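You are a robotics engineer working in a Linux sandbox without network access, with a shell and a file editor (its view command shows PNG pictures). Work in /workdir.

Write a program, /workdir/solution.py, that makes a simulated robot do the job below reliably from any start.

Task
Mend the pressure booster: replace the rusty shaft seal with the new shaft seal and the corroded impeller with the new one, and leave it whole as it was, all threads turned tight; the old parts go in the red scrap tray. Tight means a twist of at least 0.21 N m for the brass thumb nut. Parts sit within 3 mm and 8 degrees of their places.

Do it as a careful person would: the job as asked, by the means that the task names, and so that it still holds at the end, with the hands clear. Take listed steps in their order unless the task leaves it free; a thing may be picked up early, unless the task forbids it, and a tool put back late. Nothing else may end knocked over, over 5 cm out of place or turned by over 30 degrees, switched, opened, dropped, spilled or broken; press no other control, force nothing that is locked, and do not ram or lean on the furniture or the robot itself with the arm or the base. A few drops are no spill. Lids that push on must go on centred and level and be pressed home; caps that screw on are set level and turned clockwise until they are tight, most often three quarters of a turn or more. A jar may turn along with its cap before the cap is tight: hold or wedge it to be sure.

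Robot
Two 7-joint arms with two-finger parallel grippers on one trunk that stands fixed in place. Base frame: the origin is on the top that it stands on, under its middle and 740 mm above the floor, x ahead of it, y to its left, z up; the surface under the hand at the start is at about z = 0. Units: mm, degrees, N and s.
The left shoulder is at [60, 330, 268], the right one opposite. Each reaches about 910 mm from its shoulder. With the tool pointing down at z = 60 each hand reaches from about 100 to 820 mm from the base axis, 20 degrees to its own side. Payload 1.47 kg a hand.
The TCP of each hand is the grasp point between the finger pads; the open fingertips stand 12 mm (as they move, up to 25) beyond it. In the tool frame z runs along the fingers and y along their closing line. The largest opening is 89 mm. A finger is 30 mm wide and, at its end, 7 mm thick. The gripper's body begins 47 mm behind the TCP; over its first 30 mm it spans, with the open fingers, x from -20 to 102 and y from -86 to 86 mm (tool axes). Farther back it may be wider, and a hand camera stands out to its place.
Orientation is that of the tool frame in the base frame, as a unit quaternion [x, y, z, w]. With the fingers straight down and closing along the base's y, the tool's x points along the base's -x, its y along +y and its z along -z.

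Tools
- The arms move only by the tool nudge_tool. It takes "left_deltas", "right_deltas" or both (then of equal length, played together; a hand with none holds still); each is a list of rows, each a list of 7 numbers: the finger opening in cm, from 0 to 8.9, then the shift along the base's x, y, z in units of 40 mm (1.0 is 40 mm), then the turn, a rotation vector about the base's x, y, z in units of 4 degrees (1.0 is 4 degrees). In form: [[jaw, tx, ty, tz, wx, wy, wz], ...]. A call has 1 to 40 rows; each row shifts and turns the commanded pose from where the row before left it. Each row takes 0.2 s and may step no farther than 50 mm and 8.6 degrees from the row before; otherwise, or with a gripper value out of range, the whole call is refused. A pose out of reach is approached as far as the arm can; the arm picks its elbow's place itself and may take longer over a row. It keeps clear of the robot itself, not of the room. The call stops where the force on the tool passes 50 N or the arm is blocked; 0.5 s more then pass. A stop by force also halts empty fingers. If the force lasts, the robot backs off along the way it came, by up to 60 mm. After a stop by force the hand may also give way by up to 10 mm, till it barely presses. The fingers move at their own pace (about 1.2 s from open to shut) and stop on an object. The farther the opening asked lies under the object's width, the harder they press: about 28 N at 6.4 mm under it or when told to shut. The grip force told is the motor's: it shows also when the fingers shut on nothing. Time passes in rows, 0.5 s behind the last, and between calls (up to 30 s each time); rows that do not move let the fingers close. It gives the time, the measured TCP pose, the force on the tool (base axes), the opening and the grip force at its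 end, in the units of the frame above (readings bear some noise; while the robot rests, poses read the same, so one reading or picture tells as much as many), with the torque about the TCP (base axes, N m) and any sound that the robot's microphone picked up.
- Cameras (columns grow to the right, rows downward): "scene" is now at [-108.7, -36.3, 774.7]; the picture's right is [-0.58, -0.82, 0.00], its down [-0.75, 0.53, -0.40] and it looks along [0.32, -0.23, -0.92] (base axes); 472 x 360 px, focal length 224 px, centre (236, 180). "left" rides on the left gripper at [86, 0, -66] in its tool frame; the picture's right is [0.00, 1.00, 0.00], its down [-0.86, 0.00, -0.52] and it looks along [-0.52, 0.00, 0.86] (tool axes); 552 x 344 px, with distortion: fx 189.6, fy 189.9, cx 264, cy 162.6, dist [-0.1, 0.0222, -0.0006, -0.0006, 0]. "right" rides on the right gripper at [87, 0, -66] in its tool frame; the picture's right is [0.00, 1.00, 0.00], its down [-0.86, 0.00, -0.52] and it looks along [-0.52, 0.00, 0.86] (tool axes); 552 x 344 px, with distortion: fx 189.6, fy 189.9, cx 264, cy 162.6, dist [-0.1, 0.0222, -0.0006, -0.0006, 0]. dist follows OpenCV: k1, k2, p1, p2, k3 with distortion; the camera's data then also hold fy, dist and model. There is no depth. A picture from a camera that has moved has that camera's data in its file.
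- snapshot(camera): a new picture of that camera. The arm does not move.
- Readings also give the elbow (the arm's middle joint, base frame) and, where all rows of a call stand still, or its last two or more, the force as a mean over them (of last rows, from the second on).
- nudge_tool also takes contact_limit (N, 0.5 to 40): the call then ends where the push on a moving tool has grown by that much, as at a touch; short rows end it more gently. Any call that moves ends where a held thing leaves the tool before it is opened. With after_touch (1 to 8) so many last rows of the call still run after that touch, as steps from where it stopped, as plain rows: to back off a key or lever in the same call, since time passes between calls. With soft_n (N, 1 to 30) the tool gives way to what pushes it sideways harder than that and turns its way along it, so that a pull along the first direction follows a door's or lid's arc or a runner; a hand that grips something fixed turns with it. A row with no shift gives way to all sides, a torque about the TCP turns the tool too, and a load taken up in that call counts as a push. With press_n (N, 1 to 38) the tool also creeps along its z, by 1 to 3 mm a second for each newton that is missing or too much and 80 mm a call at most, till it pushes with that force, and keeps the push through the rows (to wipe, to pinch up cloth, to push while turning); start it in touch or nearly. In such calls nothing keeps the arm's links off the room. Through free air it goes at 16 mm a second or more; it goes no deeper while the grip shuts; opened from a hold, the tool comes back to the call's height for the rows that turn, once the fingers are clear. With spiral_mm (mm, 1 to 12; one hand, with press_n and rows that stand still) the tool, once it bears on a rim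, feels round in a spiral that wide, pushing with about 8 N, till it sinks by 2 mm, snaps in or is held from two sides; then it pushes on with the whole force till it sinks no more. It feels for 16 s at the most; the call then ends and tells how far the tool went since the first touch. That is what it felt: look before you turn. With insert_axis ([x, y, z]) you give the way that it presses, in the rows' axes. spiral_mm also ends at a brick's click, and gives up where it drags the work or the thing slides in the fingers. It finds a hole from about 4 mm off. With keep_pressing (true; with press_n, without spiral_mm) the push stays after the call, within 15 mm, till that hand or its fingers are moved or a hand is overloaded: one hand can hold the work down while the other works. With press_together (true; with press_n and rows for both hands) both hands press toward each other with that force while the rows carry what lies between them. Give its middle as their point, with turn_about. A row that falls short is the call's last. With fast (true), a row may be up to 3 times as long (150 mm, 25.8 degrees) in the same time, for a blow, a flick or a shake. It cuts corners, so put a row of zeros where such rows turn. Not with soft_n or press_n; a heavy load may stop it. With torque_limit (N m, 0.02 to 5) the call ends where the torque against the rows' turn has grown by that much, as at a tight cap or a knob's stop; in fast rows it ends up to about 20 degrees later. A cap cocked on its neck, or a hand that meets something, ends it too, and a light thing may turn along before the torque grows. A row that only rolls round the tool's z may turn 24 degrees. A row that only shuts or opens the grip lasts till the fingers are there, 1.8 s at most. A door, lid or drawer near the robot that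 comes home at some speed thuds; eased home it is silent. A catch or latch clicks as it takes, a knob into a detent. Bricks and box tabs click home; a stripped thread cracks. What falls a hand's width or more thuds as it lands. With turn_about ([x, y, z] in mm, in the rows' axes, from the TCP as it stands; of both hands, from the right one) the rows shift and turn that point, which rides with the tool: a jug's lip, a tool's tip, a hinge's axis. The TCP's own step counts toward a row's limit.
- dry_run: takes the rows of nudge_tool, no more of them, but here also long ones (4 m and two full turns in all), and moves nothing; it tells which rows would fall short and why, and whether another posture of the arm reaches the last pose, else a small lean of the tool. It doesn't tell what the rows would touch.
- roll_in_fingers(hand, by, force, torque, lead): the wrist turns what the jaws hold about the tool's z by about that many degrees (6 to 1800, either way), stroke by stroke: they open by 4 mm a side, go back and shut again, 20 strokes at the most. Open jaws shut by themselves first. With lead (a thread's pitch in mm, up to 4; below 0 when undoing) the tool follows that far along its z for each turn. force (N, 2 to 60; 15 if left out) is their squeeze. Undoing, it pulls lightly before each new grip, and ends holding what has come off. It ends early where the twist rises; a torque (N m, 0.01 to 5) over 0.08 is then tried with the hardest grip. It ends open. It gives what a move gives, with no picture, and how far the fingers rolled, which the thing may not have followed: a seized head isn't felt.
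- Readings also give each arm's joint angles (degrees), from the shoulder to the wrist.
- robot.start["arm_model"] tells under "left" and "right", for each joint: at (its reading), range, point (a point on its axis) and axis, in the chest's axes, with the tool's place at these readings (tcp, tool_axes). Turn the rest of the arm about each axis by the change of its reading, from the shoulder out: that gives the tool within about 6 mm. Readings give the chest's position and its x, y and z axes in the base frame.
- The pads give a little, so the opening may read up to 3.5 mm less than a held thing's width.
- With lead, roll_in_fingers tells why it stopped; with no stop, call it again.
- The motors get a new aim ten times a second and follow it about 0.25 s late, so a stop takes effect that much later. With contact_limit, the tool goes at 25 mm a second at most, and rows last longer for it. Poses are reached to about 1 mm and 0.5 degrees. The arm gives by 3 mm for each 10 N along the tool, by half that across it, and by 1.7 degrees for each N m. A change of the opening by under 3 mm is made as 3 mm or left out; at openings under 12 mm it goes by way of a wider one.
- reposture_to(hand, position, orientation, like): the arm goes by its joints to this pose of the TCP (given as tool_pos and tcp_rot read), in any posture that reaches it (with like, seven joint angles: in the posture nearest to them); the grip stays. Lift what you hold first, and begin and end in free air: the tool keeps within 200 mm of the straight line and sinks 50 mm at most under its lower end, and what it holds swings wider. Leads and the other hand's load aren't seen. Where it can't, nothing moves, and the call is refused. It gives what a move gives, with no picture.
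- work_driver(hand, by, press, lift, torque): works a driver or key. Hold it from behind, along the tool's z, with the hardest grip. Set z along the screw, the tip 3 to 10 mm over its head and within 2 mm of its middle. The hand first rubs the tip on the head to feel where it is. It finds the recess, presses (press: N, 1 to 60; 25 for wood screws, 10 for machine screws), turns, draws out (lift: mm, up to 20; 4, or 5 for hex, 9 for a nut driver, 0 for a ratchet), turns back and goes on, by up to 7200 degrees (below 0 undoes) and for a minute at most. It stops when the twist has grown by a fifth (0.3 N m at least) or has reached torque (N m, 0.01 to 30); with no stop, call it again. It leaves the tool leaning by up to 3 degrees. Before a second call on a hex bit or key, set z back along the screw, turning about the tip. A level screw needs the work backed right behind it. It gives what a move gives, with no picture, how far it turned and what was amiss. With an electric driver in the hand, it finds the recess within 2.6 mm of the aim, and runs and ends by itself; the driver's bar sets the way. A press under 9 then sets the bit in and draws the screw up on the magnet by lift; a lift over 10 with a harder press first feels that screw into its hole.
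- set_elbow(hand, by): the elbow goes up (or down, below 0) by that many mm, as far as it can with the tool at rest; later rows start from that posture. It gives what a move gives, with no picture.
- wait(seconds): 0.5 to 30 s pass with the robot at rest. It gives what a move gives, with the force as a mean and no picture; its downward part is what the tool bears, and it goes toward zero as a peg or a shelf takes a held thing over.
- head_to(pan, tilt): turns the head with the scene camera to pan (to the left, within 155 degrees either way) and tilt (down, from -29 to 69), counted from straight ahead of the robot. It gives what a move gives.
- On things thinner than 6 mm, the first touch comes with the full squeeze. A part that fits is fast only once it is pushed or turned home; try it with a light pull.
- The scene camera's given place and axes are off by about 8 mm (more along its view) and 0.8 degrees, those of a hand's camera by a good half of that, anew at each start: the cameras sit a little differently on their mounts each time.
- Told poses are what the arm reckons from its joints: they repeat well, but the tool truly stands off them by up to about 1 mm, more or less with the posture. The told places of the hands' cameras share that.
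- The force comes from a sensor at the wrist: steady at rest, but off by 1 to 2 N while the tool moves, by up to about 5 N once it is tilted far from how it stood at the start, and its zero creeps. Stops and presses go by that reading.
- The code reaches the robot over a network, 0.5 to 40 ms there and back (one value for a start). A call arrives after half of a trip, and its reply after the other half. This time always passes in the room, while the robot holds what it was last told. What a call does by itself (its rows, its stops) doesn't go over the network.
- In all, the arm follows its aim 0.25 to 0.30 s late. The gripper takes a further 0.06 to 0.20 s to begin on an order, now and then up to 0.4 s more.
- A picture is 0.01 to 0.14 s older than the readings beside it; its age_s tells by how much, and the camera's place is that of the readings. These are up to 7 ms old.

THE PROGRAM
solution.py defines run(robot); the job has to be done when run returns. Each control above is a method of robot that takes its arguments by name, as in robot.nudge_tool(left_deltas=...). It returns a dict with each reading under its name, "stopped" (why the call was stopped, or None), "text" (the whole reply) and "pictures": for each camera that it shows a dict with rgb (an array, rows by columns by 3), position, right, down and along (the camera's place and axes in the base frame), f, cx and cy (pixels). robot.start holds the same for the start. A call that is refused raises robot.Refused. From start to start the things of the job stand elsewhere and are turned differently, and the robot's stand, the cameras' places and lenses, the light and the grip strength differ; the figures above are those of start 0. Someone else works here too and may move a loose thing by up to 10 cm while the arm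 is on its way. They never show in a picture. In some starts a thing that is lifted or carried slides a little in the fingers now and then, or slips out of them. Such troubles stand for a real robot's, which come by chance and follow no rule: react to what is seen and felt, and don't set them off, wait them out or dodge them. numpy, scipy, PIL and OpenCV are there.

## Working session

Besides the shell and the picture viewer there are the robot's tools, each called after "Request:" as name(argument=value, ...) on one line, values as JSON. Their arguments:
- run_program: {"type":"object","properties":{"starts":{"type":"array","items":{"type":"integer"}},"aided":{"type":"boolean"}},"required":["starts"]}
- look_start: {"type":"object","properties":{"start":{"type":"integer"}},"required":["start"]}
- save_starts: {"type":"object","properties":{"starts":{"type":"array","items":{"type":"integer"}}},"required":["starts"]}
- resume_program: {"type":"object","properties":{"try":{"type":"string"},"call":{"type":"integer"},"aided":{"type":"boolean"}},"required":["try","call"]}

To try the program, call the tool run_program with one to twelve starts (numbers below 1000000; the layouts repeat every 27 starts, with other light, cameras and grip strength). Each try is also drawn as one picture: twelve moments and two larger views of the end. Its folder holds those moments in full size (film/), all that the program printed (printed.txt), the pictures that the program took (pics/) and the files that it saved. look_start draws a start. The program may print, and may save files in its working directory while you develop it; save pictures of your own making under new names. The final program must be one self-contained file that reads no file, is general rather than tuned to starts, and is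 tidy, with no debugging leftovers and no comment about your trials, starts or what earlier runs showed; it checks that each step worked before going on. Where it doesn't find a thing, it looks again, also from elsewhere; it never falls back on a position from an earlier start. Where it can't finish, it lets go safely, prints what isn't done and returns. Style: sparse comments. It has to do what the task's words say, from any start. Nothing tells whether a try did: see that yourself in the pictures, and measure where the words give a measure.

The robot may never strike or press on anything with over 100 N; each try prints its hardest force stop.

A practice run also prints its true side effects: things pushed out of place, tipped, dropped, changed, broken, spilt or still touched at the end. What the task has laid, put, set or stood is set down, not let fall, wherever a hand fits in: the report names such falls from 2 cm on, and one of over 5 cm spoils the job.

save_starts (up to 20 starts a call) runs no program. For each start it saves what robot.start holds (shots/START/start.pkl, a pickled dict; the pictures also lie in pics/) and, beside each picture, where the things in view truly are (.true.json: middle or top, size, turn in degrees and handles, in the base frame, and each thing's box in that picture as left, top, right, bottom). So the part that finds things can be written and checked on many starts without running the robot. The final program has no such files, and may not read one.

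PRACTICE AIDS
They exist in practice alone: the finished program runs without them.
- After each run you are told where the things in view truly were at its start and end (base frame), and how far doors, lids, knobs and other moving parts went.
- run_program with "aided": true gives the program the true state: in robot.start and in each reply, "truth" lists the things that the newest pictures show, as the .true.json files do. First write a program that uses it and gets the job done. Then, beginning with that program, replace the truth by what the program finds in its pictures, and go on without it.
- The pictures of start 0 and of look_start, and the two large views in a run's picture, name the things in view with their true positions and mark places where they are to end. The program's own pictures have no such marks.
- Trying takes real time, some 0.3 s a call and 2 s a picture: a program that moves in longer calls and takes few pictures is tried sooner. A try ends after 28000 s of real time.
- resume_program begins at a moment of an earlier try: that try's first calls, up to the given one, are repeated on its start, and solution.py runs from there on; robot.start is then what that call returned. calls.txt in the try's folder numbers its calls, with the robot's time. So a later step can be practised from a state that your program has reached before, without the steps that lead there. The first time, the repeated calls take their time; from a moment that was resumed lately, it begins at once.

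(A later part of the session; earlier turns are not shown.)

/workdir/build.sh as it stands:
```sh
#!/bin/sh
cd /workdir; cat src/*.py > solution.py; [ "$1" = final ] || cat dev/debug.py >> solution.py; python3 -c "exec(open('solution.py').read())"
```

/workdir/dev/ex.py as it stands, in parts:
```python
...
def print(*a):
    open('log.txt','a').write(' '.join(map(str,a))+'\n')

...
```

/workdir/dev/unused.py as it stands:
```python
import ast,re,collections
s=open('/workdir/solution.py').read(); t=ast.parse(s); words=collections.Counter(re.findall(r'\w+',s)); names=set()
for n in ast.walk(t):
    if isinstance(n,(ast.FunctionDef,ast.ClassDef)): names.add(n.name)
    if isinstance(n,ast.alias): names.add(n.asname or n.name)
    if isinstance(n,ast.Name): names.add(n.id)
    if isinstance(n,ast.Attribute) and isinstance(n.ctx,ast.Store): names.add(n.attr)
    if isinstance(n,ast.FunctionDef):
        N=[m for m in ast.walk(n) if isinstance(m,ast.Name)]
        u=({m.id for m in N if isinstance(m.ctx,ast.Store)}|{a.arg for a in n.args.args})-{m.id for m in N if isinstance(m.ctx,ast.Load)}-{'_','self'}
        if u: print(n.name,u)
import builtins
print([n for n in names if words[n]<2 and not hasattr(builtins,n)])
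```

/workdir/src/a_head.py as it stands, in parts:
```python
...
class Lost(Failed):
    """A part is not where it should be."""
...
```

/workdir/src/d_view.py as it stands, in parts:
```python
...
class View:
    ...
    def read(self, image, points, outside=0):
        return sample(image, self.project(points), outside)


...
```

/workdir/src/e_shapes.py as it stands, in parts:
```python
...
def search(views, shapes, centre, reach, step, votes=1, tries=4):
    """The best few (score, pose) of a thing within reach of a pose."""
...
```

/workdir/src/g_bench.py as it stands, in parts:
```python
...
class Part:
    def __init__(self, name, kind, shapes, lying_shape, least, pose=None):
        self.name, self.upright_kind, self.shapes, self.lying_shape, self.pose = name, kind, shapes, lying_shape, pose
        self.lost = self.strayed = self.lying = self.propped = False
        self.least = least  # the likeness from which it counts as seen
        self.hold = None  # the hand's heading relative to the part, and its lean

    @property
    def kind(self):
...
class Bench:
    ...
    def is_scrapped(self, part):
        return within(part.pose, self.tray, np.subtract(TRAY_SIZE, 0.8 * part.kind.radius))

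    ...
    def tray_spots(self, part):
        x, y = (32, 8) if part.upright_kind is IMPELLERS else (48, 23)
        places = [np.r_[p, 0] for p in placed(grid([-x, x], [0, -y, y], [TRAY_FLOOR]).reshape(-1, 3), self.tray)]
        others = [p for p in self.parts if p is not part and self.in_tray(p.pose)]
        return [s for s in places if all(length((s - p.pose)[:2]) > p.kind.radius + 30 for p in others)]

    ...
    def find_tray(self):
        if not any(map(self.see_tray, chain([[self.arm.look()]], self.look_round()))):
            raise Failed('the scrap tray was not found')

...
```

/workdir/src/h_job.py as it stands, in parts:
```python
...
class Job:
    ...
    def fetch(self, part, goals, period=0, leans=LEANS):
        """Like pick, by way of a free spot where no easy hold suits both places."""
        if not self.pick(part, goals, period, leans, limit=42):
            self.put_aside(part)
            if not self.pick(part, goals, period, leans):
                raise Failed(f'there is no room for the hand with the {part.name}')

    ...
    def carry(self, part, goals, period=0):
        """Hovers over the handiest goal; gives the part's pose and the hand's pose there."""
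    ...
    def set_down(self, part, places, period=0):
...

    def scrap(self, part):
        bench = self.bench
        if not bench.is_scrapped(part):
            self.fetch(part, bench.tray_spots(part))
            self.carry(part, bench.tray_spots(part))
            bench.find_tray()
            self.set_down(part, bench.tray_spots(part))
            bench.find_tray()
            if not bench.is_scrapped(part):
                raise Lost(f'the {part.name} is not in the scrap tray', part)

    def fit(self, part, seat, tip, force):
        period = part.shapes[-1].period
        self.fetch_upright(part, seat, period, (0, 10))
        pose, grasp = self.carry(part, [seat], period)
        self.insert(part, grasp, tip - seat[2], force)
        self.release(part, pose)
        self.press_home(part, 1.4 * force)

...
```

```bash
cd /workdir; for r in 149 234; do grep -A1 -E "insert.press|insert.slide|press_home.touch" runs/052_start$r/log.txt | grep -E "insert.press|#|>|press_home.touch" | head -9 | cut -c1-250 | sed 's/attempt.fit.//; s/stopped in row//;s/; the comm.*//'; echo; done; ./at 052_start211 1 4 2; echo; ./at 052_start211 2 7 1; echo;  ./at 052_start211 3 7 1
```

```text
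    > slide new seal -1.4 0.0
206 insert.press.move 486.9 [147.2, -119.4, 180.0] F [-0.4, 0.3, -1.4] Tz 0.02 gap 26.4 N28 q7 7 the right tool went since the first touch: [-0.6, 0.5, -3.9]  3 (right hand): it sank and bears again, or is held from two side
        # new shaft seal [148, -120, 161] 132 2
    > slide new seal -0.7 0.0
224 insert.press.move 517.3 [147.9, -119.4, 145.8] F [-0.3, 0.4, 0.4] Tz -0.01 gap 26.4 N28 q7 4 the right tool went since the first touch: [0.3, -0.1, -37.9]  3 (right hand): it sank and bears again, or is held from two sid
        # new shaft seal [148, -120, 128] 132 0
228 press_home.touch.move 523.7 [148.0, -119.6, 164.5] F [-0.3, -0.1, 0.2] Tz 0.00 gap 13.9 N0 q7 3  11 (right hand): the force on the tool changed by as much as was asked
    > slide new impeller 2.6 -0.0
248 insert.press.move 563.5 [147.7, -117.6, 175.8] F [-0.1, 0.5, 0.3] Tz 0.01 gap 20.1 N28 q7 -19 the right tool went since the first touch: [-0.6, -1.0, -15.1]  3 (right hand): it sank and bears again, or is held from two s

    > slide new seal -2.3 -0.0
250 insert.press.move 588.3 [147.9, 181.1, 180.0] F [0.3, -0.7, -2.6] Tz 0.04 gap 27.7 N27 q7 -4 the left tool went since the first touch: [0.9, -0.4, -2.9]  3 (left hand): it sank and bears again, or is held from two sides;
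        # new shaft seal [148, 180, 162] 95 2
    > slide new seal -1.7 -0.0
268 insert.press.move 620.5 [147.1, 179.8, 146.2] F [-0.8, 1.5, 0.5] Tz -0.01 gap 27.0 N25 q7 -2 the left tool went since the first touch: [-0.1, -1.6, -36.9]  3 (left hand): it sank and bears again, or is held from two side
        # new shaft seal [148, 180, 129] 85 2
272 press_home.touch.move 626.9 [147.6, 179.7, 165.1] F [-0.6, 1.0, 0.8] Tz 0.02 gap 14.1 N0 q7 -4  11 (left hand): the force on the tool changed by as much as was asked
    > slide new impeller 3.6 -0.0
295 insert.press.move 668.4 [147.5, 180.6, 173.4] F [-0.6, 0.8, 1.0] Tz 0.01 gap 20.1 N28 q7 -30 the left tool went since the first touch: [0.2, 0.5, -15.1]  3 (left hand): it sank and bears again, or is held from two sides;

156 fetch.pick 418.3 [98.5 -170.3 174.2] F [0.0 0.0 0.2] Tz 0.02 gap 32.8 N0
157 pick.grip 419.9 [98.6 -170.3 174.2] F [0.2 0.0 0.3] Tz 0.01 gap 20.0 N18
 # corroded impeller [98 -170 149] -91 0
158 fetch.pick 423.4 [98.0 -171.1 229.2] F [0.0 0.2 -1.4] Tz 0.01 gap 20.0 N18
 # corroded impeller [98 -171 204] -91 0
159 pick.rise 424.2 [98.0 -171.2 254.6] F [-0.1 0.5 -1.8] Tz 0.02 gap 20.0 N18
 # corroded impeller [98 -171 230] -91 0
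160 hover.travel.swing_to 428.6 [11.0 -565.4 256.2] F [-0.1 0.4 -0.3] Tz 0.01 gap 15.6 N0 heard: thud stopped (right hand): the held thing left the tool
 # corroded impeller [84 -550 41] -51 105
 # red scrap tray [28 -547 14] -71 0
PRINT While scrapping the corroded impeller: the old impeller slipped out of the fingers.
161 recover.let_go 429.5 [11.2 -565.2 256.2] F [-0.2 0.2 0.0] Tz 0.02 gap 35.6 N0
 # corroded impeller [92 -539 18] -93 157
 # red scrap tray [30 -544 14] -70 0
162 let_go.rise 434.6 [10.6 -564.5 369.3] F [0.1 0.3 0.0] Tz 0.01 gap 35.6 N0

185 pick.rise 498.8 [91.2 -539.7 368.8] F [0.0 0.5 -0.6] Tz 0.00 gap 35.6 N0
186 fetch.pick 500.1 [91.2 -539.7 368.7] F [-0.2 0.6 -0.5] Tz 0.00 gap 84.5 N0
187 hover.travel.swing_to 504.2 [113.4 -593.0 369.0] F [0.1 0.5 0.4] Tz 0.01 gap 84.5 N0
 > approach old impeller True (210 10)
189 pick.descend 516.4 [92.8 -545.9 84.4] F [0.0 0.1 0.2] Tz 0.00 gap 84.5 N0
190 pick.settle 517.1 [93.2 -547.4 57.3] F [-0.3 0.9 0.1] Tz 0.01 gap 84.5 N0
191 fetch.pick 519.1 [91.1 -542.2 30.1] F [0.1 0.3 0.5] Tz 0.02 gap 84.5 N0
192 pick.grip 521.0 [91.4 -542.8 31.1] F [-0.2 -0.5 1.0] Tz 0.02 gap 66.0 N0
 # corroded impeller [89 -535 18] -86 153
PRINT While scrapping the corroded impeller: the fingers did not get the old impeller.
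193 recover.let_go 521.8 [91.4 -542.8 31.1] F [-0.4 -0.7 1.0] Tz 0.02 gap 66.0 N0

219 hover.travel.swing_to 604.5 [-65.9 -523.9 366.8] F [0.6 0.7 -0.6] Tz -0.03 gap 84.0 N0
 > approach old impeller True (350 -30)
221 pick.descend 617.5 [64.3 -532.6 87.4] F [0.5 0.4 -0.3] Tz -0.02 gap 84.0 N0
222 pick.settle 618.4 [66.3 -532.3 55.0] F [0.5 0.7 -0.4] Tz -0.03 gap 84.0 N0
223 pick.settle 619.2 [64.6 -533.4 56.1] F [0.2 0.4 0.1] Tz -0.01 gap 84.0 N0
224 take_up.pick 621.2 [75.0 -535.3 33.9] F [-1.2 1.8 3.4] Tz -0.11 gap 84.5 N1
 # red scrap tray [31 -545 14] -70 0
225 pick.grip 622.4 [75.5 -535.5 33.7] F [-0.9 -0.5 1.5] Tz -0.05 gap 64.0 N2 STOP2 the held thing left the tool
 # corroded impeller [92 -537 19] -78 152
 # red scrap tray [32 -545 14] -70 0
226 pick.grip 623.1 [75.8 -534.7 33.6] F [0.0 1.3 -0.6] Tz -0.02 gap 66.9 N0
 # corroded impeller [92 -536 18] -79 154
 # red scrap tray [33 -545 14] -70 0
PRINT While scrapping the corroded impeller: the fingers did not get the old impeller.
227 recover.let_go 623.9 [75.6 -535.1 33.8] F [0.0 1.1 -0.4] Tz -0.02 gap 66.9 N0
```

```bash
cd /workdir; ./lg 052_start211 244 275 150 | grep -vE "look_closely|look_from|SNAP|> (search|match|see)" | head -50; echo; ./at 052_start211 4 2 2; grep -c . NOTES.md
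```

```text
246 hover.rise 688.4 [89.5 -533.5 369.7] F [0.1 0.2 -0.2] Tz 0.01 gap 66.9 N0
247 hover.travel.swing_to 691.5 [89.5 -533.6 368.5] F [-0.3 -0.3 -0.2] Tz 0.01 gap 66.9 N0
251 recover.draw_out 706.1 [89.8 -533.5 124.1] F [-0.2 0.0 -0.3] Tz 0.01 gap 0.0 N18
252 hover.rise 708.4 [89.2 -534.7 369.2] F [-0.2 0.4 -0.2] Tz 0.00 gap 0.0 N18
253 hover.travel.swing_to 710.6 [192.1 -570.7 367.7] F [-0.4 -0.3 -0.2] Tz -0.01 gap 0.0 N17
256 draw_out.descend 723.8 [89.5 -535.3 74.0] F [-0.2 -0.5 0.1] Tz -0.01 gap 0.0 N17
257 draw_out.touch 727.3 [83.3 -531.6 55.5] F [-1.0 -0.3 0.0] Tz -0.01 gap 0.0 N17 STOP15 touch; the commanded pose now lies on the row's line as far 
258 draw_out.drag 733.9 [39.3 -532.1 51.6] F [1.6 0.0 3.6] Tz -0.01 gap 0.0 N17
 # corroded impeller [54 -532 17] -73 156
 # corroded impeller [58 -531 14] -73 180
268 hover.travel.swing_to 755.4 [57.5 -530.4 368.8] F [0.3 -0.2 -0.3] Tz 0.01 gap 0.0 N17
272 hover.rise 768.1 [56.5 -529.0 369.4] F [-0.1 -0.1 -0.3] Tz 0.01 gap 0.0 N17
273 hover.travel.swing_to 771.3 [57.0 -529.6 368.4] F [-0.2 0.2 -0.2] Tz 0.01 gap 0.0 N18

291 fetch.pick 824.3 [97.1 -166.4 226.4] F [0.0 0.4 -1.1] Tz 0.01 gap 26.4 N22
292 pick.rise 825.1 [94.2 -162.8 249.5] F [0.1 0.3 -0.6] Tz 0.01 gap 26.4 N1
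293 hover.travel.swing_to 825.8 [94.2 -162.8 249.2] F [-0.2 0.2 -0.7] Tz 0.02 gap 16.5 N0 stopped (right hand): the held thing left the tool
PRINT While scrapping the rusty seal: the rusty seal slipped out of the fingers.
294 recover.let_go 826.8 [94.2 -162.8 249.2] F [0.0 0.2 -0.5] Tz 0.00 gap 36.3 N0
295 let_go.rise 832.2 [83.0 -144.9 369.2] F [0.1 0.0 -0.9] Tz 0.01 gap 36.3 N0
46
```

```bash
cd /workdir; python3 - <<'E'
import glob,re
for f in sorted(glob.glob('runs/*/log.txt')):
    L=open(f).read().split('\n')
    for name,true in (('old impeller','corroded impeller'),('rusty seal','rusty shaft seal')):
        idx=[i for i,l in enumerate(L) if l.startswith('PRINT') and f'{name} slipped' in l]
        if not idx: continue
        i=idx[-1]; tr=[l.split(true)[1].strip() for l in L[i-4:] if '# '+true in l]
        z=[eval(re.search(r'\[.*\]',t)[0])[2] for t in tr]
        rest=[k for k,v in enumerate(z) if v<50]
        again=bool(rest) and max(z[rest[0]:])>100
        print(f.split('/')[1],name,'repicked' if again else 'LEFT',tr[:2] if not again else '',tr[-1:] if not again else '')
E
ls runs/052_start211
```

```text
028_start78 rusty seal repicked  
029_start73 rusty seal LEFT ['[146, 180, 160] -78 11', '[147, 180, 160] -76 5'] ['[60, -150, 15] 51 0']
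031_start138 rusty seal LEFT ['[101, 170, 164] 73 6', '[100, 170, 164] 71 10'] ['[57, 492, 15] -76 0']
031_start142 rusty seal LEFT ['[98, -170, 137] -88 2'] ['[98, -170, 137] -88 2']
031_start144 rusty seal LEFT ['[148, 180, 149] -95 3', '[148, 180, 149] -94 1'] ['[275, -203, 15] -36 0']
042_start209 old impeller LEFT ['[148, -120, 149] -91 0', '[148, -120, 149] -93 0'] ['[214, -510, 14] 130 0']
043_start240 old impeller LEFT ['[259, 173, 14] 70 0'] ['[259, 173, 14] 70 0']
045_start247 old impeller LEFT ['[152, 120, 204] 89 0', '[200, 112, 134] 128 24'] ['[265, 506, 14] -140 0']
045_start269 old impeller repicked  
046_start269 old impeller LEFT ['[140, 81, 253] -97 49', '[438, 503, 27] 41 32'] ['[412, 507, 10] 34 0']
052_start211 old impeller LEFT ['[98, -171, 230] -91 0', '[84, -550, 41] -51 105'] ['[58, -531, 14] -73 180']
052_start211 rusty seal LEFT ['[97, -166, 161] -100 27', '[99, -166, 161] -100 26'] ['[-8, -558, 15] 19 0']
calls.txt
film
film.png
log.txt
pics
printed.txt
snaps.jsonl
solution.py
```

```bash
cd /workdir; python3 - <<'E'
p='src/h_job.py'; s=open(p).read()
a=s.index('    def scrap(self, part):'); b=s.index('    def fit(self, part')
s=s[:a]+'''    def scrap(self, part):
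        """Lays a part in the tray; one that has fallen in is laid down anew, if the hand can get it."""
        bench = self.bench
        part.retakes = (part.retakes + 1) * bench.is_scrapped(part)
        if part.retakes > 3:
            return print(f'The {part.name} is left in the scrap tray as it fell.')
        self.fetch(part, bench.tray_spots(part))
        self.carry(part, bench.tray_spots(part))
        bench.find_tray()
        self.set_down(part, bench.tray_spots(part))
        bench.find_tray()
        if not bench.is_scrapped(part):
            raise Lost(f'the {part.name} is not in the scrap tray', part)

'''+s[b:]
open(p,'w').write(s)
p='src/g_bench.py'; s=open(p).read()
s=s.replace('''        self.hold = None  # the hand's heading relative to the part, and its lean
''','''        self.hold = None  # the hand's heading relative to the part, and its lean
        self.retakes = 0
''')
open(p,'w').write(s)
E
./build.sh
```

```text
(no output)
```

Request:
run_program(starts=[211], aided=true)

```text
start 211: the program ran to its end; ended at 1218 s after 503 calls; force stops 0; side effects: none; picture: runs/053_start211/film.png
truly, at the start (base frame, mm): new shaft seal middle [91.0, 49.0, 11.0], turned -37.0 degrees; new impeller middle [206.0, -57.0, 10.0], turned 106.0 degrees; booster casing middle [97.0, -170.0, 152.0], turned -90.0 degrees; brass thumb nut middle [160.0, -170.0, 172.0], turned -90.0 degrees; brass thumb nut middle [70.0, -115.0, 172.0], turned -90.0 degrees; brass thumb nut middle [70.0, -225.0, 172.0], turned -90.0 degrees; pump scrap top [27.0, -545.0, 4.0], turned -70.0 degrees; booster leaflet middle [427.0, 70.0, 133.0], turned -95.0 degrees; blue float middle [328.0, -390.0, 21.0], turned -79.0 degrees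; grey nozzle strip middle [328.0, -670.0, 8.0], turned -76.0 degrees
truly, at the end (base frame, mm): new shaft seal middle [98.0, -170.0, 128.0], turned -168.0 degrees; new impeller middle [98.0, -170.0, 149.0], turned 90.0 degrees; booster casing middle [97.0, -169.0, 152.0], turned -90.0 degrees; brass thumb nut middle [160.0, -170.0, 172.0], turned 165.0 degrees; brass thumb nut middle [70.0, -115.0, 172.0], turned 163.0 degrees; brass thumb nut middle [70.0, -225.0, 172.0], turned 51.0 degrees; rusty shaft seal middle [70.0, -531.0, 15.0], turned -6.0 degrees; corroded impeller middle [1.0, -563.0, 14.0], turned 80.0 degrees; pump scrap top [27.0, -545.0, 4.0], turned -70.0 degrees
While screwing the nuts on: the nut slipped out of the fingers.
The pressure booster is mended.
```

```bash
cd /workdir; python3 dev/resume.py 052_start211 160 'b.old_impeller.pose=np.r_[arm.pose.point[:2],0,0]; b.old_impeller.lost=True; arm.opening=15.5; j.recover(False); go(5,7)' | tail -9
```

```text
[[ 259. -170.    0.    0.]
 [ 344. -290.    0.  290.]
 [ 284. -245.    0.    0.]
 [ 209.  135.    0.  340.]
 [  11. -566.    0.    0.]
 [  98. -170.  117.   -0.]
 [ 208.  -58.    0.  107.]
 [  92.   50.    0.   -1.]]
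```

Request:
resume_program(try="052_start211", call=160, aided=true)

```text
start 211: the program ran to its end; ended at 917 s after 182 calls; force stops 0; side effects: pump old impeller was dropped, not set down; picture: runs/054_start211/film.png
truly, at the start (base frame, mm): new shaft seal middle [91.0, 49.0, 11.0], turned -37.0 degrees; new impeller middle [206.0, -57.0, 10.0], turned 106.0 degrees; booster casing middle [97.0, -170.0, 152.0], turned -90.0 degrees; brass thumb nut middle [160.0, -170.0, 172.0], turned -90.0 degrees; brass thumb nut middle [70.0, -115.0, 172.0], turned -90.0 degrees; brass thumb nut middle [70.0, -225.0, 172.0], turned -90.0 degrees; pump scrap top [27.0, -545.0, 4.0], turned -70.0 degrees; booster leaflet middle [427.0, 70.0, 133.0], turned -95.0 degrees; blue float middle [328.0, -390.0, 21.0], turned -79.0 degrees; grey nozzle strip middle [328.0, -670.0, 8.0], turned -76.0 degrees
truly, at the end (base frame, mm): new shaft seal middle [91.0, 49.0, 11.0], turned -37.0 degrees; new impeller middle [206.0, -57.0, 10.0], turned 106.0 degrees; booster casing middle [208.0, 136.0, 40.0], turned -110.0 degrees; brass thumb nut middle [259.0, -171.0, 8.0], turned 170.0 degrees; brass thumb nut middle [343.0, -291.0, 8.0], turned 84.0 degrees; brass thumb nut middle [285.0, -244.0, 8.0], turned 72.0 degrees; rusty shaft seal middle [77.0, -527.0, 15.0], turned 9.0 degrees; corroded impeller middle [2.0, -556.0, 14.0], turned 1.0 degrees; pump scrap top [30.0, -544.0, 4.0], turned -70.0 degrees; red scrap tray middle [30.0, -544.0, 14.0], turned -70.0 degrees
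While scrapping the corroded impeller: the fingers did not get the old impeller.
While scrapping the corroded impeller: there is no room for the hand at the old impeller.
While scrapping the corroded impeller: there is no room for the hand at the old impeller.
done
```

```bash
cd /workdir; ./lg 054_start211 1 150 130 | grep -E "grip|PRINT|# corr|release|drag|touch|approach|examine" | head -60
```

```text
 # corroded impeller [92 -539 18] -93 157
14 examine.look_closely.look SNAP
19 examine.look_closely.look SNAP
24 examine.look_closely.look SNAP
 > approach old impeller True (210 10)
33 pick.grip 521.2 [91.1 -541.1 30.4] F [-0.6 0.1 1.0] Tz -0.01 gap 66.9 N1
 # corroded impeller [92 -538 18] -94 154
PRINT While scrapping the corroded impeller: the fingers did not get the old impeller.
 # corroded impeller [92 -537 18] -93 154
47 examine.look_closely.look SNAP
52 examine.look_closely.look SNAP
57 examine.look_closely.look SNAP
 > approach old impeller False (0 10)
PRINT While scrapping the corroded impeller: there is no room for the hand at the old impeller.
72 examine.look_closely.look SNAP
77 examine.look_closely.look SNAP
82 examine.look_closely.look SNAP
 > approach old impeller False (0 10)
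PRINT While scrapping the corroded impeller: there is no room for the hand at the old impeller.
97 examine.look_closely.look SNAP
102 examine.look_closely.look SNAP
107 examine.look_closely.look SNAP
114 draw_out.touch 763.3 [82.2 -536.1 56.6] F [-0.2 -0.2 -0.1] Tz 0.00 gap 0.0 N18
115 draw_out.touch 764.9 [81.5 -536.7 52.7] F [-0.6 -0.1 0.4] Tz -0.01 gap 0.0 N19 STOP5 touch; the commanded pose now lies on the
 # corroded impeller [92 -537 18] -92 154
116 draw_out.drag 771.5 [37.6 -537.3 51.3] F [2.4 -0.7 5.4] Tz -0.01 gap 0.0 N18
 # corroded impeller [49 -538 17] -89 156
 # corroded impeller [54 -538 14] -89 180
129 examine.look_closely.look SNAP
134 examine.look_closely.look SNAP
139 examine.look_closely.look SNAP
 > approach old impeller True (160 10)
147 pick.grip 859.0 [52.8 -541.2 30.3] F [0.4 0.1 0.4] Tz 0.03 gap 70.8 N18
 # corroded impeller [54 -538 44] -89 180
 # corroded impeller [42 -570 237] -89 180
 # corroded impeller [28 -568 237] 1 180
```

```bash
cd /workdir; ./lg 054_start211 150 162 150; cat > solution.py <<'E'
def run(robot):
    robot.wait(seconds=3)
E
```

```text
150 hover.travel.swing_to 865.6 [31.7 -568.7 253.6] F [0.2 0.4 -1.8] Tz 0.02 gap 70.8 N18
 # corroded impeller [28 -568 237] 1 180
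152 scrap.find_tray.look SNAP
 # rusty shaft seal [98 -170 128] -90 0
 > search 1 600 1.97 [32.3 -545.1 0.0 19.0] 1.97 [32.3 -545.1 0.0 19.0]
153 hover.travel.swing_to 866.8 [37.2 -568.5 254.0] F [0.4 0.0 -1.9] Tz 0.01 gap 70.8 N18
 # corroded impeller [34 -567 238] 1 180
 > slide old impeller 0 0
155 scrap.set_down 868.8 [7.8 -556.6 74.3] F [0.3 0.3 -1.7] Tz 0.03 gap 70.8 N18
 # corroded impeller [4 -555 58] 1 180
156 scrap.set_down 871.0 [5.2 -556.6 37.6] F [0.1 0.1 -1.7] Tz 0.02 gap 70.8 N18
 # corroded impeller [2 -555 21] 1 180
157 set_down.touch 873.0 [5.1 -557.1 30.5] F [0.0 0.0 -0.4] Tz 0.00 gap 70.8 N18 STOP8 touch; the commanded pose now lies on the row's line as far alo
 # corroded impeller [2 -556 14] 1 180
158 set_down.release 874.2 [5.2 -557.1 30.4] F [-0.3 0.3 -0.8] Tz 0.00 gap 84.5 N0
159 set_down.rise 877.4 [58.5 -574.2 368.7] F [0.2 0.0 -0.5] Tz 0.02 gap 84.5 N0
160 scrap.find_tray.look SNAP
 > search 1 600 1.97 [29.3 -545.1 0.0 19.0] 1.97 [29.3 -545.1 0.0 19.0]
161 fetch.pick 878.9 [58.4 -574.3 368.3] F [0.2 -0.1 -0.6] Tz 0.01 gap 40.0 N0
162 hover.travel.swing_to 883.9 [80.8 -121.8 368.6] F [0.4 -0.3 -1.6] Tz 0.01 gap 40.0 N0
 > approach rusty seal True (110 18)
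```

Request:
resume_program(try="052_start211", call=160)

```text
start 211: the program ran to its end; ended at 432 s after 1 calls; force stops 0; side effects: pump old impeller is still touched; picture: runs/055_start211/film.png
truly, at the start (base frame, mm): new shaft seal middle [91.0, 49.0, 11.0], turned -37.0 degrees; new impeller middle [206.0, -57.0, 10.0], turned 106.0 degrees; booster casing middle [97.0, -170.0, 152.0], turned -90.0 degrees; brass thumb nut middle [160.0, -170.0, 172.0], turned -90.0 degrees; brass thumb nut middle [70.0, -115.0, 172.0], turned -90.0 degrees; brass thumb nut middle [70.0, -225.0, 172.0], turned -90.0 degrees; pump scrap top [27.0, -545.0, 4.0], turned -70.0 degrees; booster leaflet middle [427.0, 70.0, 133.0], turned -95.0 degrees; blue float middle [328.0, -390.0, 21.0], turned -79.0 degrees; grey nozzle strip middle [328.0, -670.0, 8.0], turned -76.0 degrees
truly, at the end (base frame, mm): new shaft seal middle [91.0, 49.0, 11.0], turned -37.0 degrees; new impeller middle [206.0, -57.0, 10.0], turned 106.0 degrees; booster casing middle [208.0, 136.0, 40.0], turned -110.0 degrees; brass thumb nut middle [343.0, -291.0, 8.0], turned 84.0 degrees; brass thumb nut middle [285.0, -244.0, 8.0], turned 72.0 degrees; rusty shaft seal middle [98.0, -170.0, 128.0], turned -90.0 degrees; corroded impeller middle [-1.0, -564.0, 229.0], turned 80.0 degrees; pump scrap top [27.0, -545.0, 4.0], turned -70.0 degrees; red scrap tray middle [27.0, -545.0, 14.0], turned -70.0 degrees; grey nozzle strip middle [328.0, -670.0, 8.0], turned -76.0 degrees; blue float middle [328.0, -390.0, 21.0], turned -79.0 degrees
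```

Request:
resume_program(try="052_start211", call=160, aided=true)

```text
start 211: the program ran to its end; ended at 432 s after 1 calls; force stops 0; side effects: pump old impeller is still touched; picture: runs/056_start211/film.png
truly, at the start (base frame, mm): new shaft seal middle [91.0, 49.0, 11.0], turned -37.0 degrees; new impeller middle [206.0, -57.0, 10.0], turned 106.0 degrees; booster casing middle [97.0, -170.0, 152.0], turned -90.0 degrees; brass thumb nut middle [160.0, -170.0, 172.0], turned -90.0 degrees; brass thumb nut middle [70.0, -115.0, 172.0], turned -90.0 degrees; brass thumb nut middle [70.0, -225.0, 172.0], turned -90.0 degrees; pump scrap top [27.0, -545.0, 4.0], turned -70.0 degrees; booster leaflet middle [427.0, 70.0, 133.0], turned -95.0 degrees; blue float middle [328.0, -390.0, 21.0], turned -79.0 degrees; grey nozzle strip middle [328.0, -670.0, 8.0], turned -76.0 degrees
truly, at the end (base frame, mm): new shaft seal middle [91.0, 49.0, 11.0], turned -37.0 degrees; new impeller middle [206.0, -57.0, 10.0], turned 106.0 degrees; booster casing middle [208.0, 136.0, 40.0], turned -110.0 degrees; brass thumb nut middle [343.0, -291.0, 8.0], turned 84.0 degrees; brass thumb nut middle [285.0, -244.0, 8.0], turned 72.0 degrees; rusty shaft seal middle [98.0, -170.0, 128.0], turned -90.0 degrees; corroded impeller middle [-1.0, -564.0, 229.0], turned 80.0 degrees; pump scrap top [27.0, -545.0, 4.0], turned -70.0 degrees; red scrap tray middle [27.0, -545.0, 14.0], turned -70.0 degrees; grey nozzle strip middle [328.0, -670.0, 8.0], turned -76.0 degrees; blue float middle [328.0, -390.0, 21.0], turned -79.0 degrees
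```

```bash
cd /workdir; python3 - <<'E'
old=open('keep_047_solution.py').read()
cut=lambda s:(s.index('    def scrap(self, part):'), s.index('    def fit(self, part'))
p='src/h_job.py'; s=open(p).read(); a,b=cut(s); c,d=cut(old)
open(p,'w').write(s[:a]+old[c:d]+s[b:])
p='src/g_bench.py'; s=open(p).read(); open(p,'w').write(s.replace('        self.retakes = 0\n',''))
E
./build.sh final; diff keep_047_solution.py solution.py | grep -c '^[<>]'; md5sum solution.py; python3 dev/unused.py
```

```text
19
3f2ac28cfb22c0cf0108e1f2d12d2383  solution.py
['__getitem__']
```

Request:
run_program(starts=[70327,69666,31280,37066,16190,10986,60230,69649,34238,69767,24335,49172])

```text
start 70327: the program ran to its end; ended at 1168 s after 477 calls; force stops 0; side effects: none; picture: runs/057_start70327/film.png
truly, at the start (base frame, mm): new shaft seal middle [302.0, 122.0, 11.0], turned 171.0 degrees; new impeller middle [172.0, 384.0, 10.0], turned 177.0 degrees; booster casing middle [147.0, 180.0, 152.0], turned -90.0 degrees; brass thumb nut middle [210.0, 180.0, 172.0], turned -90.0 degrees; brass thumb nut middle [120.0, 235.0, 172.0], turned -90.0 degrees; brass thumb nut middle [120.0, 125.0, 172.0], turned -90.0 degrees; pump scrap top [101.0, -183.0, 4.0], turned -96.0 degrees; booster leaflet middle [354.0, 494.0, 133.0], turned -83.0 degrees; blue float middle [378.0, -40.0, 21.0], turned -79.0 degrees; blue nozzle strip middle [478.0, 100.0, 8.0], turned -92.0 degrees
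truly, at the end (base frame, mm): booster casing middle [147.0, 180.0, 152.0], turned -90.0 degrees; brass thumb nut middle [210.0, 180.0, 172.0], turned 150.0 degrees; brass thumb nut middle [120.0, 235.0, 172.0], turned 92.0 degrees; brass thumb nut middle [120.0, 125.0, 172.0], turned 149.0 degrees; rusty shaft seal middle [55.0, -173.0, 15.0], turned 54.0 degrees; corroded impeller middle [138.0, -181.0, 14.0], turned 1.0 degrees; pump scrap top [101.0, -183.0, 4.0], turned -96.0 degrees; booster leaflet middle [354.0, 494.0, 133.0], turned -83.0 degrees
While fitting the new impeller: the new impeller slipped out of the fingers.
The pressure booster is mended.

start 69666: the program ran to its end; ended at 1036 s after 441 calls; force stops 0; side effects: none; picture: runs/057_start69666/film.png
truly, at the start (base frame, mm): new shaft seal middle [121.0, 44.0, 11.0], turned -18.0 degrees; new impeller middle [4.0, 166.0, 10.0], turned 146.0 degrees; booster casing middle [147.0, -120.0, 152.0], turned -90.0 degrees; brass thumb nut middle [210.0, -120.0, 172.0], turned -90.0 degrees; brass thumb nut middle [120.0, -65.0, 172.0], turned -90.0 degrees; brass thumb nut middle [120.0, -175.0, 172.0], turned -90.0 degrees; pump scrap top [176.0, -480.0, 4.0], turned -84.0 degrees; blue float middle [378.0, -340.0, 21.0], turned -79.0 degrees; booster leaflet middle [328.0, 238.0, 133.0], turned -95.0 degrees; blue nozzle strip middle [478.0, -200.0, 8.0], turned -92.0 degrees; red scrap tray middle [176.0, -480.0, 14.0], turned -84.0 degrees
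truly, at the end (base frame, mm): new shaft seal middle [148.0, -120.0, 128.0], turned 47.0 degrees; booster casing middle [147.0, -120.0, 152.0], turned -90.0 degrees; brass thumb nut middle [210.0, -120.0, 172.0], turned 156.0 degrees; brass thumb nut middle [120.0, -65.0, 172.0], turned 136.0 degrees; brass thumb nut middle [120.0, -175.0, 172.0], turned 174.0 degrees; rusty shaft seal middle [128.0, -486.0, 15.0], turned 140.0 degrees; corroded impeller middle [213.0, -478.0, 14.0], turned 140.0 degrees; pump scrap top [176.0, -480.0, 4.0], turned -84.0 degrees; booster leaflet middle [328.0, 238.0, 133.0], turned -95.0 degrees
While taking the casing off: the casing slipped out of the fingers.
The pressure booster is mended.

start 31280: the program ran to its end; ended at 922 s after 388 calls; force stops 0; side effects: none; picture: runs/057_start31280/film.png
truly, at the start (base frame, mm): new shaft seal middle [236.0, 17.0, 11.0], turned 133.0 degrees; new impeller middle [78.0, 152.0, 10.0], turned 142.0 degrees; booster casing middle [147.0, -120.0, 152.0], turned -90.0 degrees; brass thumb nut middle [210.0, -120.0, 172.0], turned -90.0 degrees; brass thumb nut middle [120.0, -65.0, 172.0], turned -90.0 degrees; brass thumb nut middle [120.0, -175.0, 172.0], turned -90.0 degrees; booster leaflet middle [421.0, 157.0, 133.0], turned -86.0 degrees; blue float middle [378.0, -340.0, 21.0], turned -79.0 degrees; blue nozzle strip middle [478.0, -200.0, 8.0], turned -92.0 degrees; grey nozzle strip middle [378.0, -620.0, 8.0], turned -76.0 degrees
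truly, at the end (base frame, mm): new shaft seal middle [148.0, -120.0, 128.0], turned 132.0 degrees; new impeller middle [148.0, -120.0, 149.0], turned -89.0 degrees; booster casing middle [147.0, -120.0, 152.0], turned -90.0 degrees; brass thumb nut middle [210.0, -120.0, 172.0], turned 159.0 degrees; brass thumb nut middle [120.0, -65.0, 172.0], turned -179.0 degrees; brass thumb nut middle [120.0, -175.0, 172.0], turned 172.0 degrees; rusty shaft seal middle [156.0, -508.0, 15.0], turned 136.0 degrees; corroded impeller middle [78.0, -534.0, 14.0], turned 110.0 degrees; pump scrap top [109.0, -520.0, 4.0], turned -72.0 degrees
The pressure booster is mended.

start 37066: the program ran to its end; ended at 1556 s after 610 calls; force stops 0; side effects: none; picture: runs/057_start37066/film.png
truly, at the start (base frame, mm): new shaft seal middle [91.0, 49.0, 11.0], turned -37.0 degrees; new impeller middle [206.0, -57.0, 10.0], turned 106.0 degrees; booster casing middle [97.0, -170.0, 152.0], turned -90.0 degrees; brass thumb nut middle [160.0, -170.0, 172.0], turned -90.0 degrees; brass thumb nut middle [70.0, -115.0, 172.0], turned -90.0 degrees; brass thumb nut middle [70.0, -225.0, 172.0], turned -90.0 degrees; pump scrap top [27.0, -545.0, 4.0], turned -70.0 degrees; booster leaflet middle [427.0, 70.0, 133.0], turned -95.0 degrees; blue float middle [328.0, -390.0, 21.0], turned -79.0 degrees
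truly, at the end (base frame, mm): new shaft seal middle [98.0, -170.0, 128.0], turned 35.0 degrees; new impeller middle [98.0, -170.0, 149.0], turned 90.0 degrees; booster casing middle [97.0, -171.0, 152.0], turned -90.0 degrees; brass thumb nut middle [160.0, -170.0, 172.0], turned -84.0 degrees; brass thumb nut middle [70.0, -115.0, 172.0], turned 144.0 degrees; brass thumb nut middle [70.0, -225.0, 172.0], turned 115.0 degrees; rusty shaft seal middle [71.0, -530.0, 15.0], turned -5.0 degrees; corroded impeller middle [-2.0, -568.0, 14.0], turned 70.0 degrees; pump scrap top [27.0, -545.0, 4.0], turned -70.0 degrees
While taking the nuts off: the nut slipped out of the fingers.
While fitting the new impeller: the fingers did not get the new impeller.
While screwing the nuts on: the nut slipped out of the fingers.
The pressure booster is mended.

start 16190: the program ran to its end; ended at 3122 s after 1301 calls; force stops 0; side effects: none; picture: runs/057_start16190/film.png
truly, at the start (base frame, mm): new shaft seal middle [30.0, 189.0, 11.0], turned 41.0 degrees; new impeller middle [254.0, 325.0, 10.0], turned -59.0 degrees; booster casing middle [147.0, 180.0, 152.0], turned -90.0 degrees; brass thumb nut middle [210.0, 180.0, 172.0], turned -90.0 degrees; brass thumb nut middle [120.0, 235.0, 172.0], turned -90.0 degrees; brass thumb nut middle [120.0, 125.0, 172.0], turned -90.0 degrees; pump scrap top [218.0, -162.0, 4.0], turned -118.0 degrees; booster leaflet middle [451.0, 416.0, 133.0], turned -84.0 degrees; blue float middle [378.0, -40.0, 21.0], turned -79.0 degrees
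truly, at the end (base frame, mm): new impeller middle [148.0, 180.0, 149.0], turned -90.0 degrees; booster casing middle [227.0, 746.0, 43.0], turned -83.0 degrees; brass thumb nut middle [303.0, 140.0, 8.0], turned 168.0 degrees; brass thumb nut middle [148.0, 16.0, 8.0], turned -115.0 degrees; brass thumb nut middle [284.0, 65.0, 8.0], turned -166.0 degrees; rusty shaft seal middle [175.0, -140.0, 15.0], turned -65.0 degrees; corroded impeller middle [245.0, -176.0, 14.0], turned -70.0 degrees; pump scrap top [218.0, -162.0, 4.0], turned -118.0 degrees; booster leaflet middle [451.0, 416.0, 133.0], turned -84.0 degrees
While putting the casing back: the casing slipped out of the fingers.
While putting the casing back: the casing was not found.
While putting the casing back: the casing was not found.
While putting the casing back: the casing was not found.
While putting the casing back: the casing was not found.
While putting the casing back: the casing was not found.
Not done: putting the casing back and all that follows it.

start 10986: the program ran to its end; ended at 1329 s after 555 calls; force stops 1, the hardest at 406 N; side effects: none; picture: runs/057_start10986/film.png
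truly, at the start (base frame, mm): new shaft seal middle [113.0, -44.0, 11.0], turned 129.0 degrees; new impeller middle [271.0, -312.0, 10.0], turned -12.0 degrees; booster casing middle [153.0, -180.0, 152.0], turned 90.0 degrees; brass thumb nut middle [90.0, -180.0, 172.0], turned 90.0 degrees; brass thumb nut middle [180.0, -235.0, 172.0], turned 90.0 degrees; brass thumb nut middle [180.0, -125.0, 172.0], turned 90.0 degrees; pump scrap top [226.0, 178.0, 4.0], turned 74.0 degrees
truly, at the end (base frame, mm): new shaft seal middle [152.0, -180.0, 128.0], turned -84.0 degrees; new impeller middle [152.0, -180.0, 149.0], turned 90.0 degrees; booster casing middle [153.0, -180.0, 152.0], turned 90.0 degrees; brass thumb nut middle [90.0, -180.0, 172.0], turned 5.0 degrees; brass thumb nut middle [180.0, -235.0, 172.0], turned -11.0 degrees; brass thumb nut middle [180.0, -125.0, 172.0], turned -15.0 degrees; corroded impeller middle [255.0, 170.0, 14.0], turned 70.0 degrees; pump scrap top [226.0, 178.0, 4.0], turned 74.0 degrees
While taking the nuts off: the arm was stopped on its way.
While taking the nuts off: the arm was stopped on its way.
While taking the nuts off: the arm was stopped on its way.
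While fitting the new seal: the new seal is not where it was.
While fitting the new seal: the new seal is not where it was.
The pressure booster is mended.

start 60230: the program ran to its end; ended at 1210 s after 504 calls; force stops 0; side effects: none; picture: runs/057_start60230/film.png
truly, at the start (base frame, mm): new shaft seal middle [43.0, 198.0, 11.0], turned 150.0 degrees; new impeller middle [226.0, 49.0, 10.0], turned -32.0 degrees; booster casing middle [147.0, -120.0, 152.0], turned -90.0 degrees; brass thumb nut middle [210.0, -120.0, 172.0], turned -90.0 degrees; brass thumb nut middle [120.0, -65.0, 172.0], turned -90.0 degrees; brass thumb nut middle [120.0, -175.0, 172.0], turned -90.0 degrees; pump scrap top [187.0, -495.0, 4.0], turned -108.0 degrees; booster leaflet middle [445.0, 170.0, 133.0], turned -97.0 degrees
truly, at the end (base frame, mm): new impeller middle [148.0, -120.0, 149.0], turned -90.0 degrees; booster casing middle [146.0, -120.0, 152.0], turned -90.0 degrees; brass thumb nut middle [210.0, -120.0, 172.0], turned 160.0 degrees; brass thumb nut middle [120.0, -65.0, 172.0], turned -179.0 degrees; brass thumb nut middle [120.0, -175.0, 172.0], turned 172.0 degrees; rusty shaft seal middle [144.0, -481.0, 15.0], turned 138.0 degrees; corroded impeller middle [216.0, -511.0, 14.0], turned 130.0 degrees; pump scrap top [187.0, -495.0, 4.0], turned -108.0 degrees; booster leaflet middle [448.0, 171.0, 133.0], turned -97.0 degrees
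While screwing the nuts on: the nut slipped out of the fingers.
The pressure booster is mended.

start 69649: the program ran to its end; ended at 1067 s after 450 calls; force stops 0; side effects: none; picture: runs/057_start69649/film.png
truly, at the start (base frame, mm): new shaft seal middle [73.0, -57.0, 11.0], turned -86.0 degrees; new impeller middle [179.0, 31.0, 10.0], turned -69.0 degrees; booster casing middle [97.0, -170.0, 152.0], turned -90.0 degrees; brass thumb nut middle [160.0, -170.0, 172.0], turned -90.0 degrees; brass thumb nut middle [70.0, -115.0, 172.0], turned -90.0 degrees; brass thumb nut middle [70.0, -225.0, 172.0], turned -90.0 degrees; pump scrap top [-8.0, -553.0, 4.0], turned -82.0 degrees; booster leaflet middle [386.0, 64.0, 133.0], turned -93.0 degrees; blue float middle [328.0, -390.0, 21.0], turned -79.0 degrees; blue nozzle strip middle [428.0, -250.0, 8.0], turned -92.0 degrees; grey nozzle strip middle [328.0, -670.0, 8.0], turned -76.0 degrees
truly, at the end (base frame, mm): new impeller middle [98.0, -170.0, 149.0], turned -90.0 degrees; booster casing middle [97.0, -169.0, 152.0], turned -90.0 degrees; brass thumb nut middle [160.0, -170.0, 172.0], turned 162.0 degrees; brass thumb nut middle [70.0, -115.0, 172.0], turned 146.0 degrees; brass thumb nut middle [70.0, -225.0, 172.0], turned 104.0 degrees; rusty shaft seal middle [41.0, -548.0, 15.0], turned -15.0 degrees; corroded impeller middle [-39.0, -559.0, 14.0], turned 60.0 degrees; pump scrap top [-8.0, -553.0, 4.0], turned -82.0 degrees
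The pressure booster is mended.

start 34238: the program ran to its end; ended at 1107 s after 452 calls; force stops 0; side effects: none; picture: runs/057_start34238/film.png
truly, at the start (base frame, mm): new shaft seal middle [271.0, 332.0, 11.0], turned -15.0 degrees; new impeller middle [152.0, 24.0, 10.0], turned 147.0 degrees; booster casing middle [147.0, 180.0, 152.0], turned -90.0 degrees; brass thumb nut middle [210.0, 180.0, 172.0], turned -90.0 degrees; brass thumb nut middle [120.0, 235.0, 172.0], turned -90.0 degrees; brass thumb nut middle [120.0, 125.0, 172.0], turned -90.0 degrees; pump scrap top [200.0, -203.0, 4.0], turned -101.0 degrees; booster leaflet middle [455.0, 421.0, 133.0], turned -91.0 degrees; blue float middle [378.0, -40.0, 21.0], turned -79.0 degrees
truly, at the end (base frame, mm): booster casing middle [147.0, 179.0, 152.0], turned -90.0 degrees; brass thumb nut middle [210.0, 180.0, 172.0], turned 150.0 degrees; brass thumb nut middle [120.0, 235.0, 172.0], turned 100.0 degrees; brass thumb nut middle [120.0, 125.0, 172.0], turned 162.0 degrees; rusty shaft seal middle [154.0, -196.0, 15.0], turned 23.0 degrees; corroded impeller middle [233.0, -209.0, 14.0], turned -70.0 degrees; pump scrap top [200.0, -203.0, 4.0], turned -101.0 degrees; booster leaflet middle [455.0, 421.0, 133.0], turned -91.0 degrees
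While screwing the nuts on: the fingers did not get the nut.
The pressure booster is mended.

start 69767: the program ran to its end; ended at 1127 s after 465 calls; force stops 0; side effects: none; picture: runs/057_start69767/film.png
truly, at the start (base frame, mm): new shaft seal middle [208.0, -30.0, 11.0], turned -148.0 degrees; new impeller middle [293.0, 220.0, 10.0], turned -106.0 degrees; booster casing middle [147.0, 80.0, 152.0], turned -90.0 degrees; brass thumb nut middle [210.0, 80.0, 172.0], turned -90.0 degrees; brass thumb nut middle [120.0, 135.0, 172.0], turned -90.0 degrees; brass thumb nut middle [120.0, 25.0, 172.0], turned -90.0 degrees; pump scrap top [189.0, -167.0, 4.0], turned -115.0 degrees; booster leaflet middle [469.0, 327.0, 133.0], turned -88.0 degrees; blue float middle [378.0, -140.0, 21.0], turned -79.0 degrees; blue nozzle strip middle [478.0, 0.0, 8.0], turned -92.0 degrees; red scrap tray middle [189.0, -167.0, 14.0], turned -115.0 degrees
truly, at the end (base frame, mm): booster casing middle [147.0, 81.0, 152.0], turned -90.0 degrees; brass thumb nut middle [210.0, 80.0, 172.0], turned 61.0 degrees; brass thumb nut middle [120.0, 135.0, 172.0], turned 165.0 degrees; brass thumb nut middle [120.0, 25.0, 172.0], turned 160.0 degrees; rusty shaft seal middle [143.0, -148.0, 15.0], turned 15.0 degrees; corroded impeller middle [219.0, -181.0, 14.0], turned -70.0 degrees; pump scrap top [189.0, -167.0, 4.0], turned -115.0 degrees; booster leaflet middle [469.0, 327.0, 133.0], turned -88.0 degrees
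While screwing the nuts on: the nut slipped out of the fingers.
The pressure booster is mended.

start 24335: the program ran to its end; ended at 982 s after 407 calls; force stops 0; side effects: none; picture: runs/057_start24335/film.png
truly, at the start (base frame, mm): new shaft seal middle [275.0, 150.0, 11.0], turned -173.0 degrees; new impeller middle [240.0, 325.0, 10.0], turned -26.0 degrees; booster casing middle [147.0, 80.0, 152.0], turned -90.0 degrees; brass thumb nut middle [210.0, 80.0, 172.0], turned -90.0 degrees; brass thumb nut middle [120.0, 135.0, 172.0], turned -90.0 degrees; brass thumb nut middle [120.0, 25.0, 172.0], turned -90.0 degrees; pump scrap top [178.0, -149.0, 4.0], turned -78.0 degrees; blue nozzle strip middle [478.0, 0.0, 8.0], turned -92.0 degrees; booster leaflet middle [443.0, 337.0, 133.0], turned -95.0 degrees; blue float middle [378.0, -140.0, 21.0], turned -79.0 degrees
truly, at the end (base frame, mm): booster casing middle [147.0, 80.0, 152.0], turned -90.0 degrees; brass thumb nut middle [210.0, 80.0, 172.0], turned -177.0 degrees; brass thumb nut middle [120.0, 135.0, 172.0], turned 161.0 degrees; brass thumb nut middle [120.0, 25.0, 172.0], turned 160.0 degrees; rusty shaft seal middle [229.0, -139.0, 15.0], turned -25.0 degrees; corroded impeller middle [147.0, -155.0, 14.0], turned 10.0 degrees; pump scrap top [178.0, -149.0, 4.0], turned -78.0 degrees; booster leaflet middle [443.0, 337.0, 133.0], turned -95.0 degrees
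The pressure booster is mended.

start 49172: the program ran to its end; ended at 1164 s after 468 calls; force stops 0; side effects: none; picture: runs/057_start49172/film.png
truly, at the start (base frame, mm): new impeller middle [274.0, 341.0, 10.0], turned -9.0 degrees; booster casing middle [147.0, 180.0, 152.0], turned -90.0 degrees; brass thumb nut middle [210.0, 180.0, 172.0], turned -90.0 degrees; brass thumb nut middle [120.0, 125.0, 172.0], turned -90.0 degrees; pump scrap top [208.0, -179.0, 4.0], turned -93.0 degrees; booster leaflet middle [466.0, 413.0, 133.0], turned -89.0 degrees; blue float middle [378.0, -40.0, 21.0], turned -79.0 degrees
truly, at the end (base frame, mm): booster casing middle [146.0, 179.0, 152.0], turned -90.0 degrees; brass thumb nut middle [210.0, 180.0, 172.0], turned 140.0 degrees; brass thumb nut middle [120.0, 235.0, 172.0], turned 90.0 degrees; brass thumb nut middle [120.0, 125.0, 172.0], turned 149.0 degrees; rusty shaft seal middle [164.0, -178.0, 15.0], turned 36.0 degrees; corroded impeller middle [240.0, -180.0, 14.0], turned -70.0 degrees; pump scrap top [208.0, -179.0, 4.0], turned -93.0 degrees; booster leaflet middle [466.0, 413.0, 133.0], turned -89.0 degrees
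While taking the nuts off: the nut slipped out of the fingers.
The pressure booster is mended.
```

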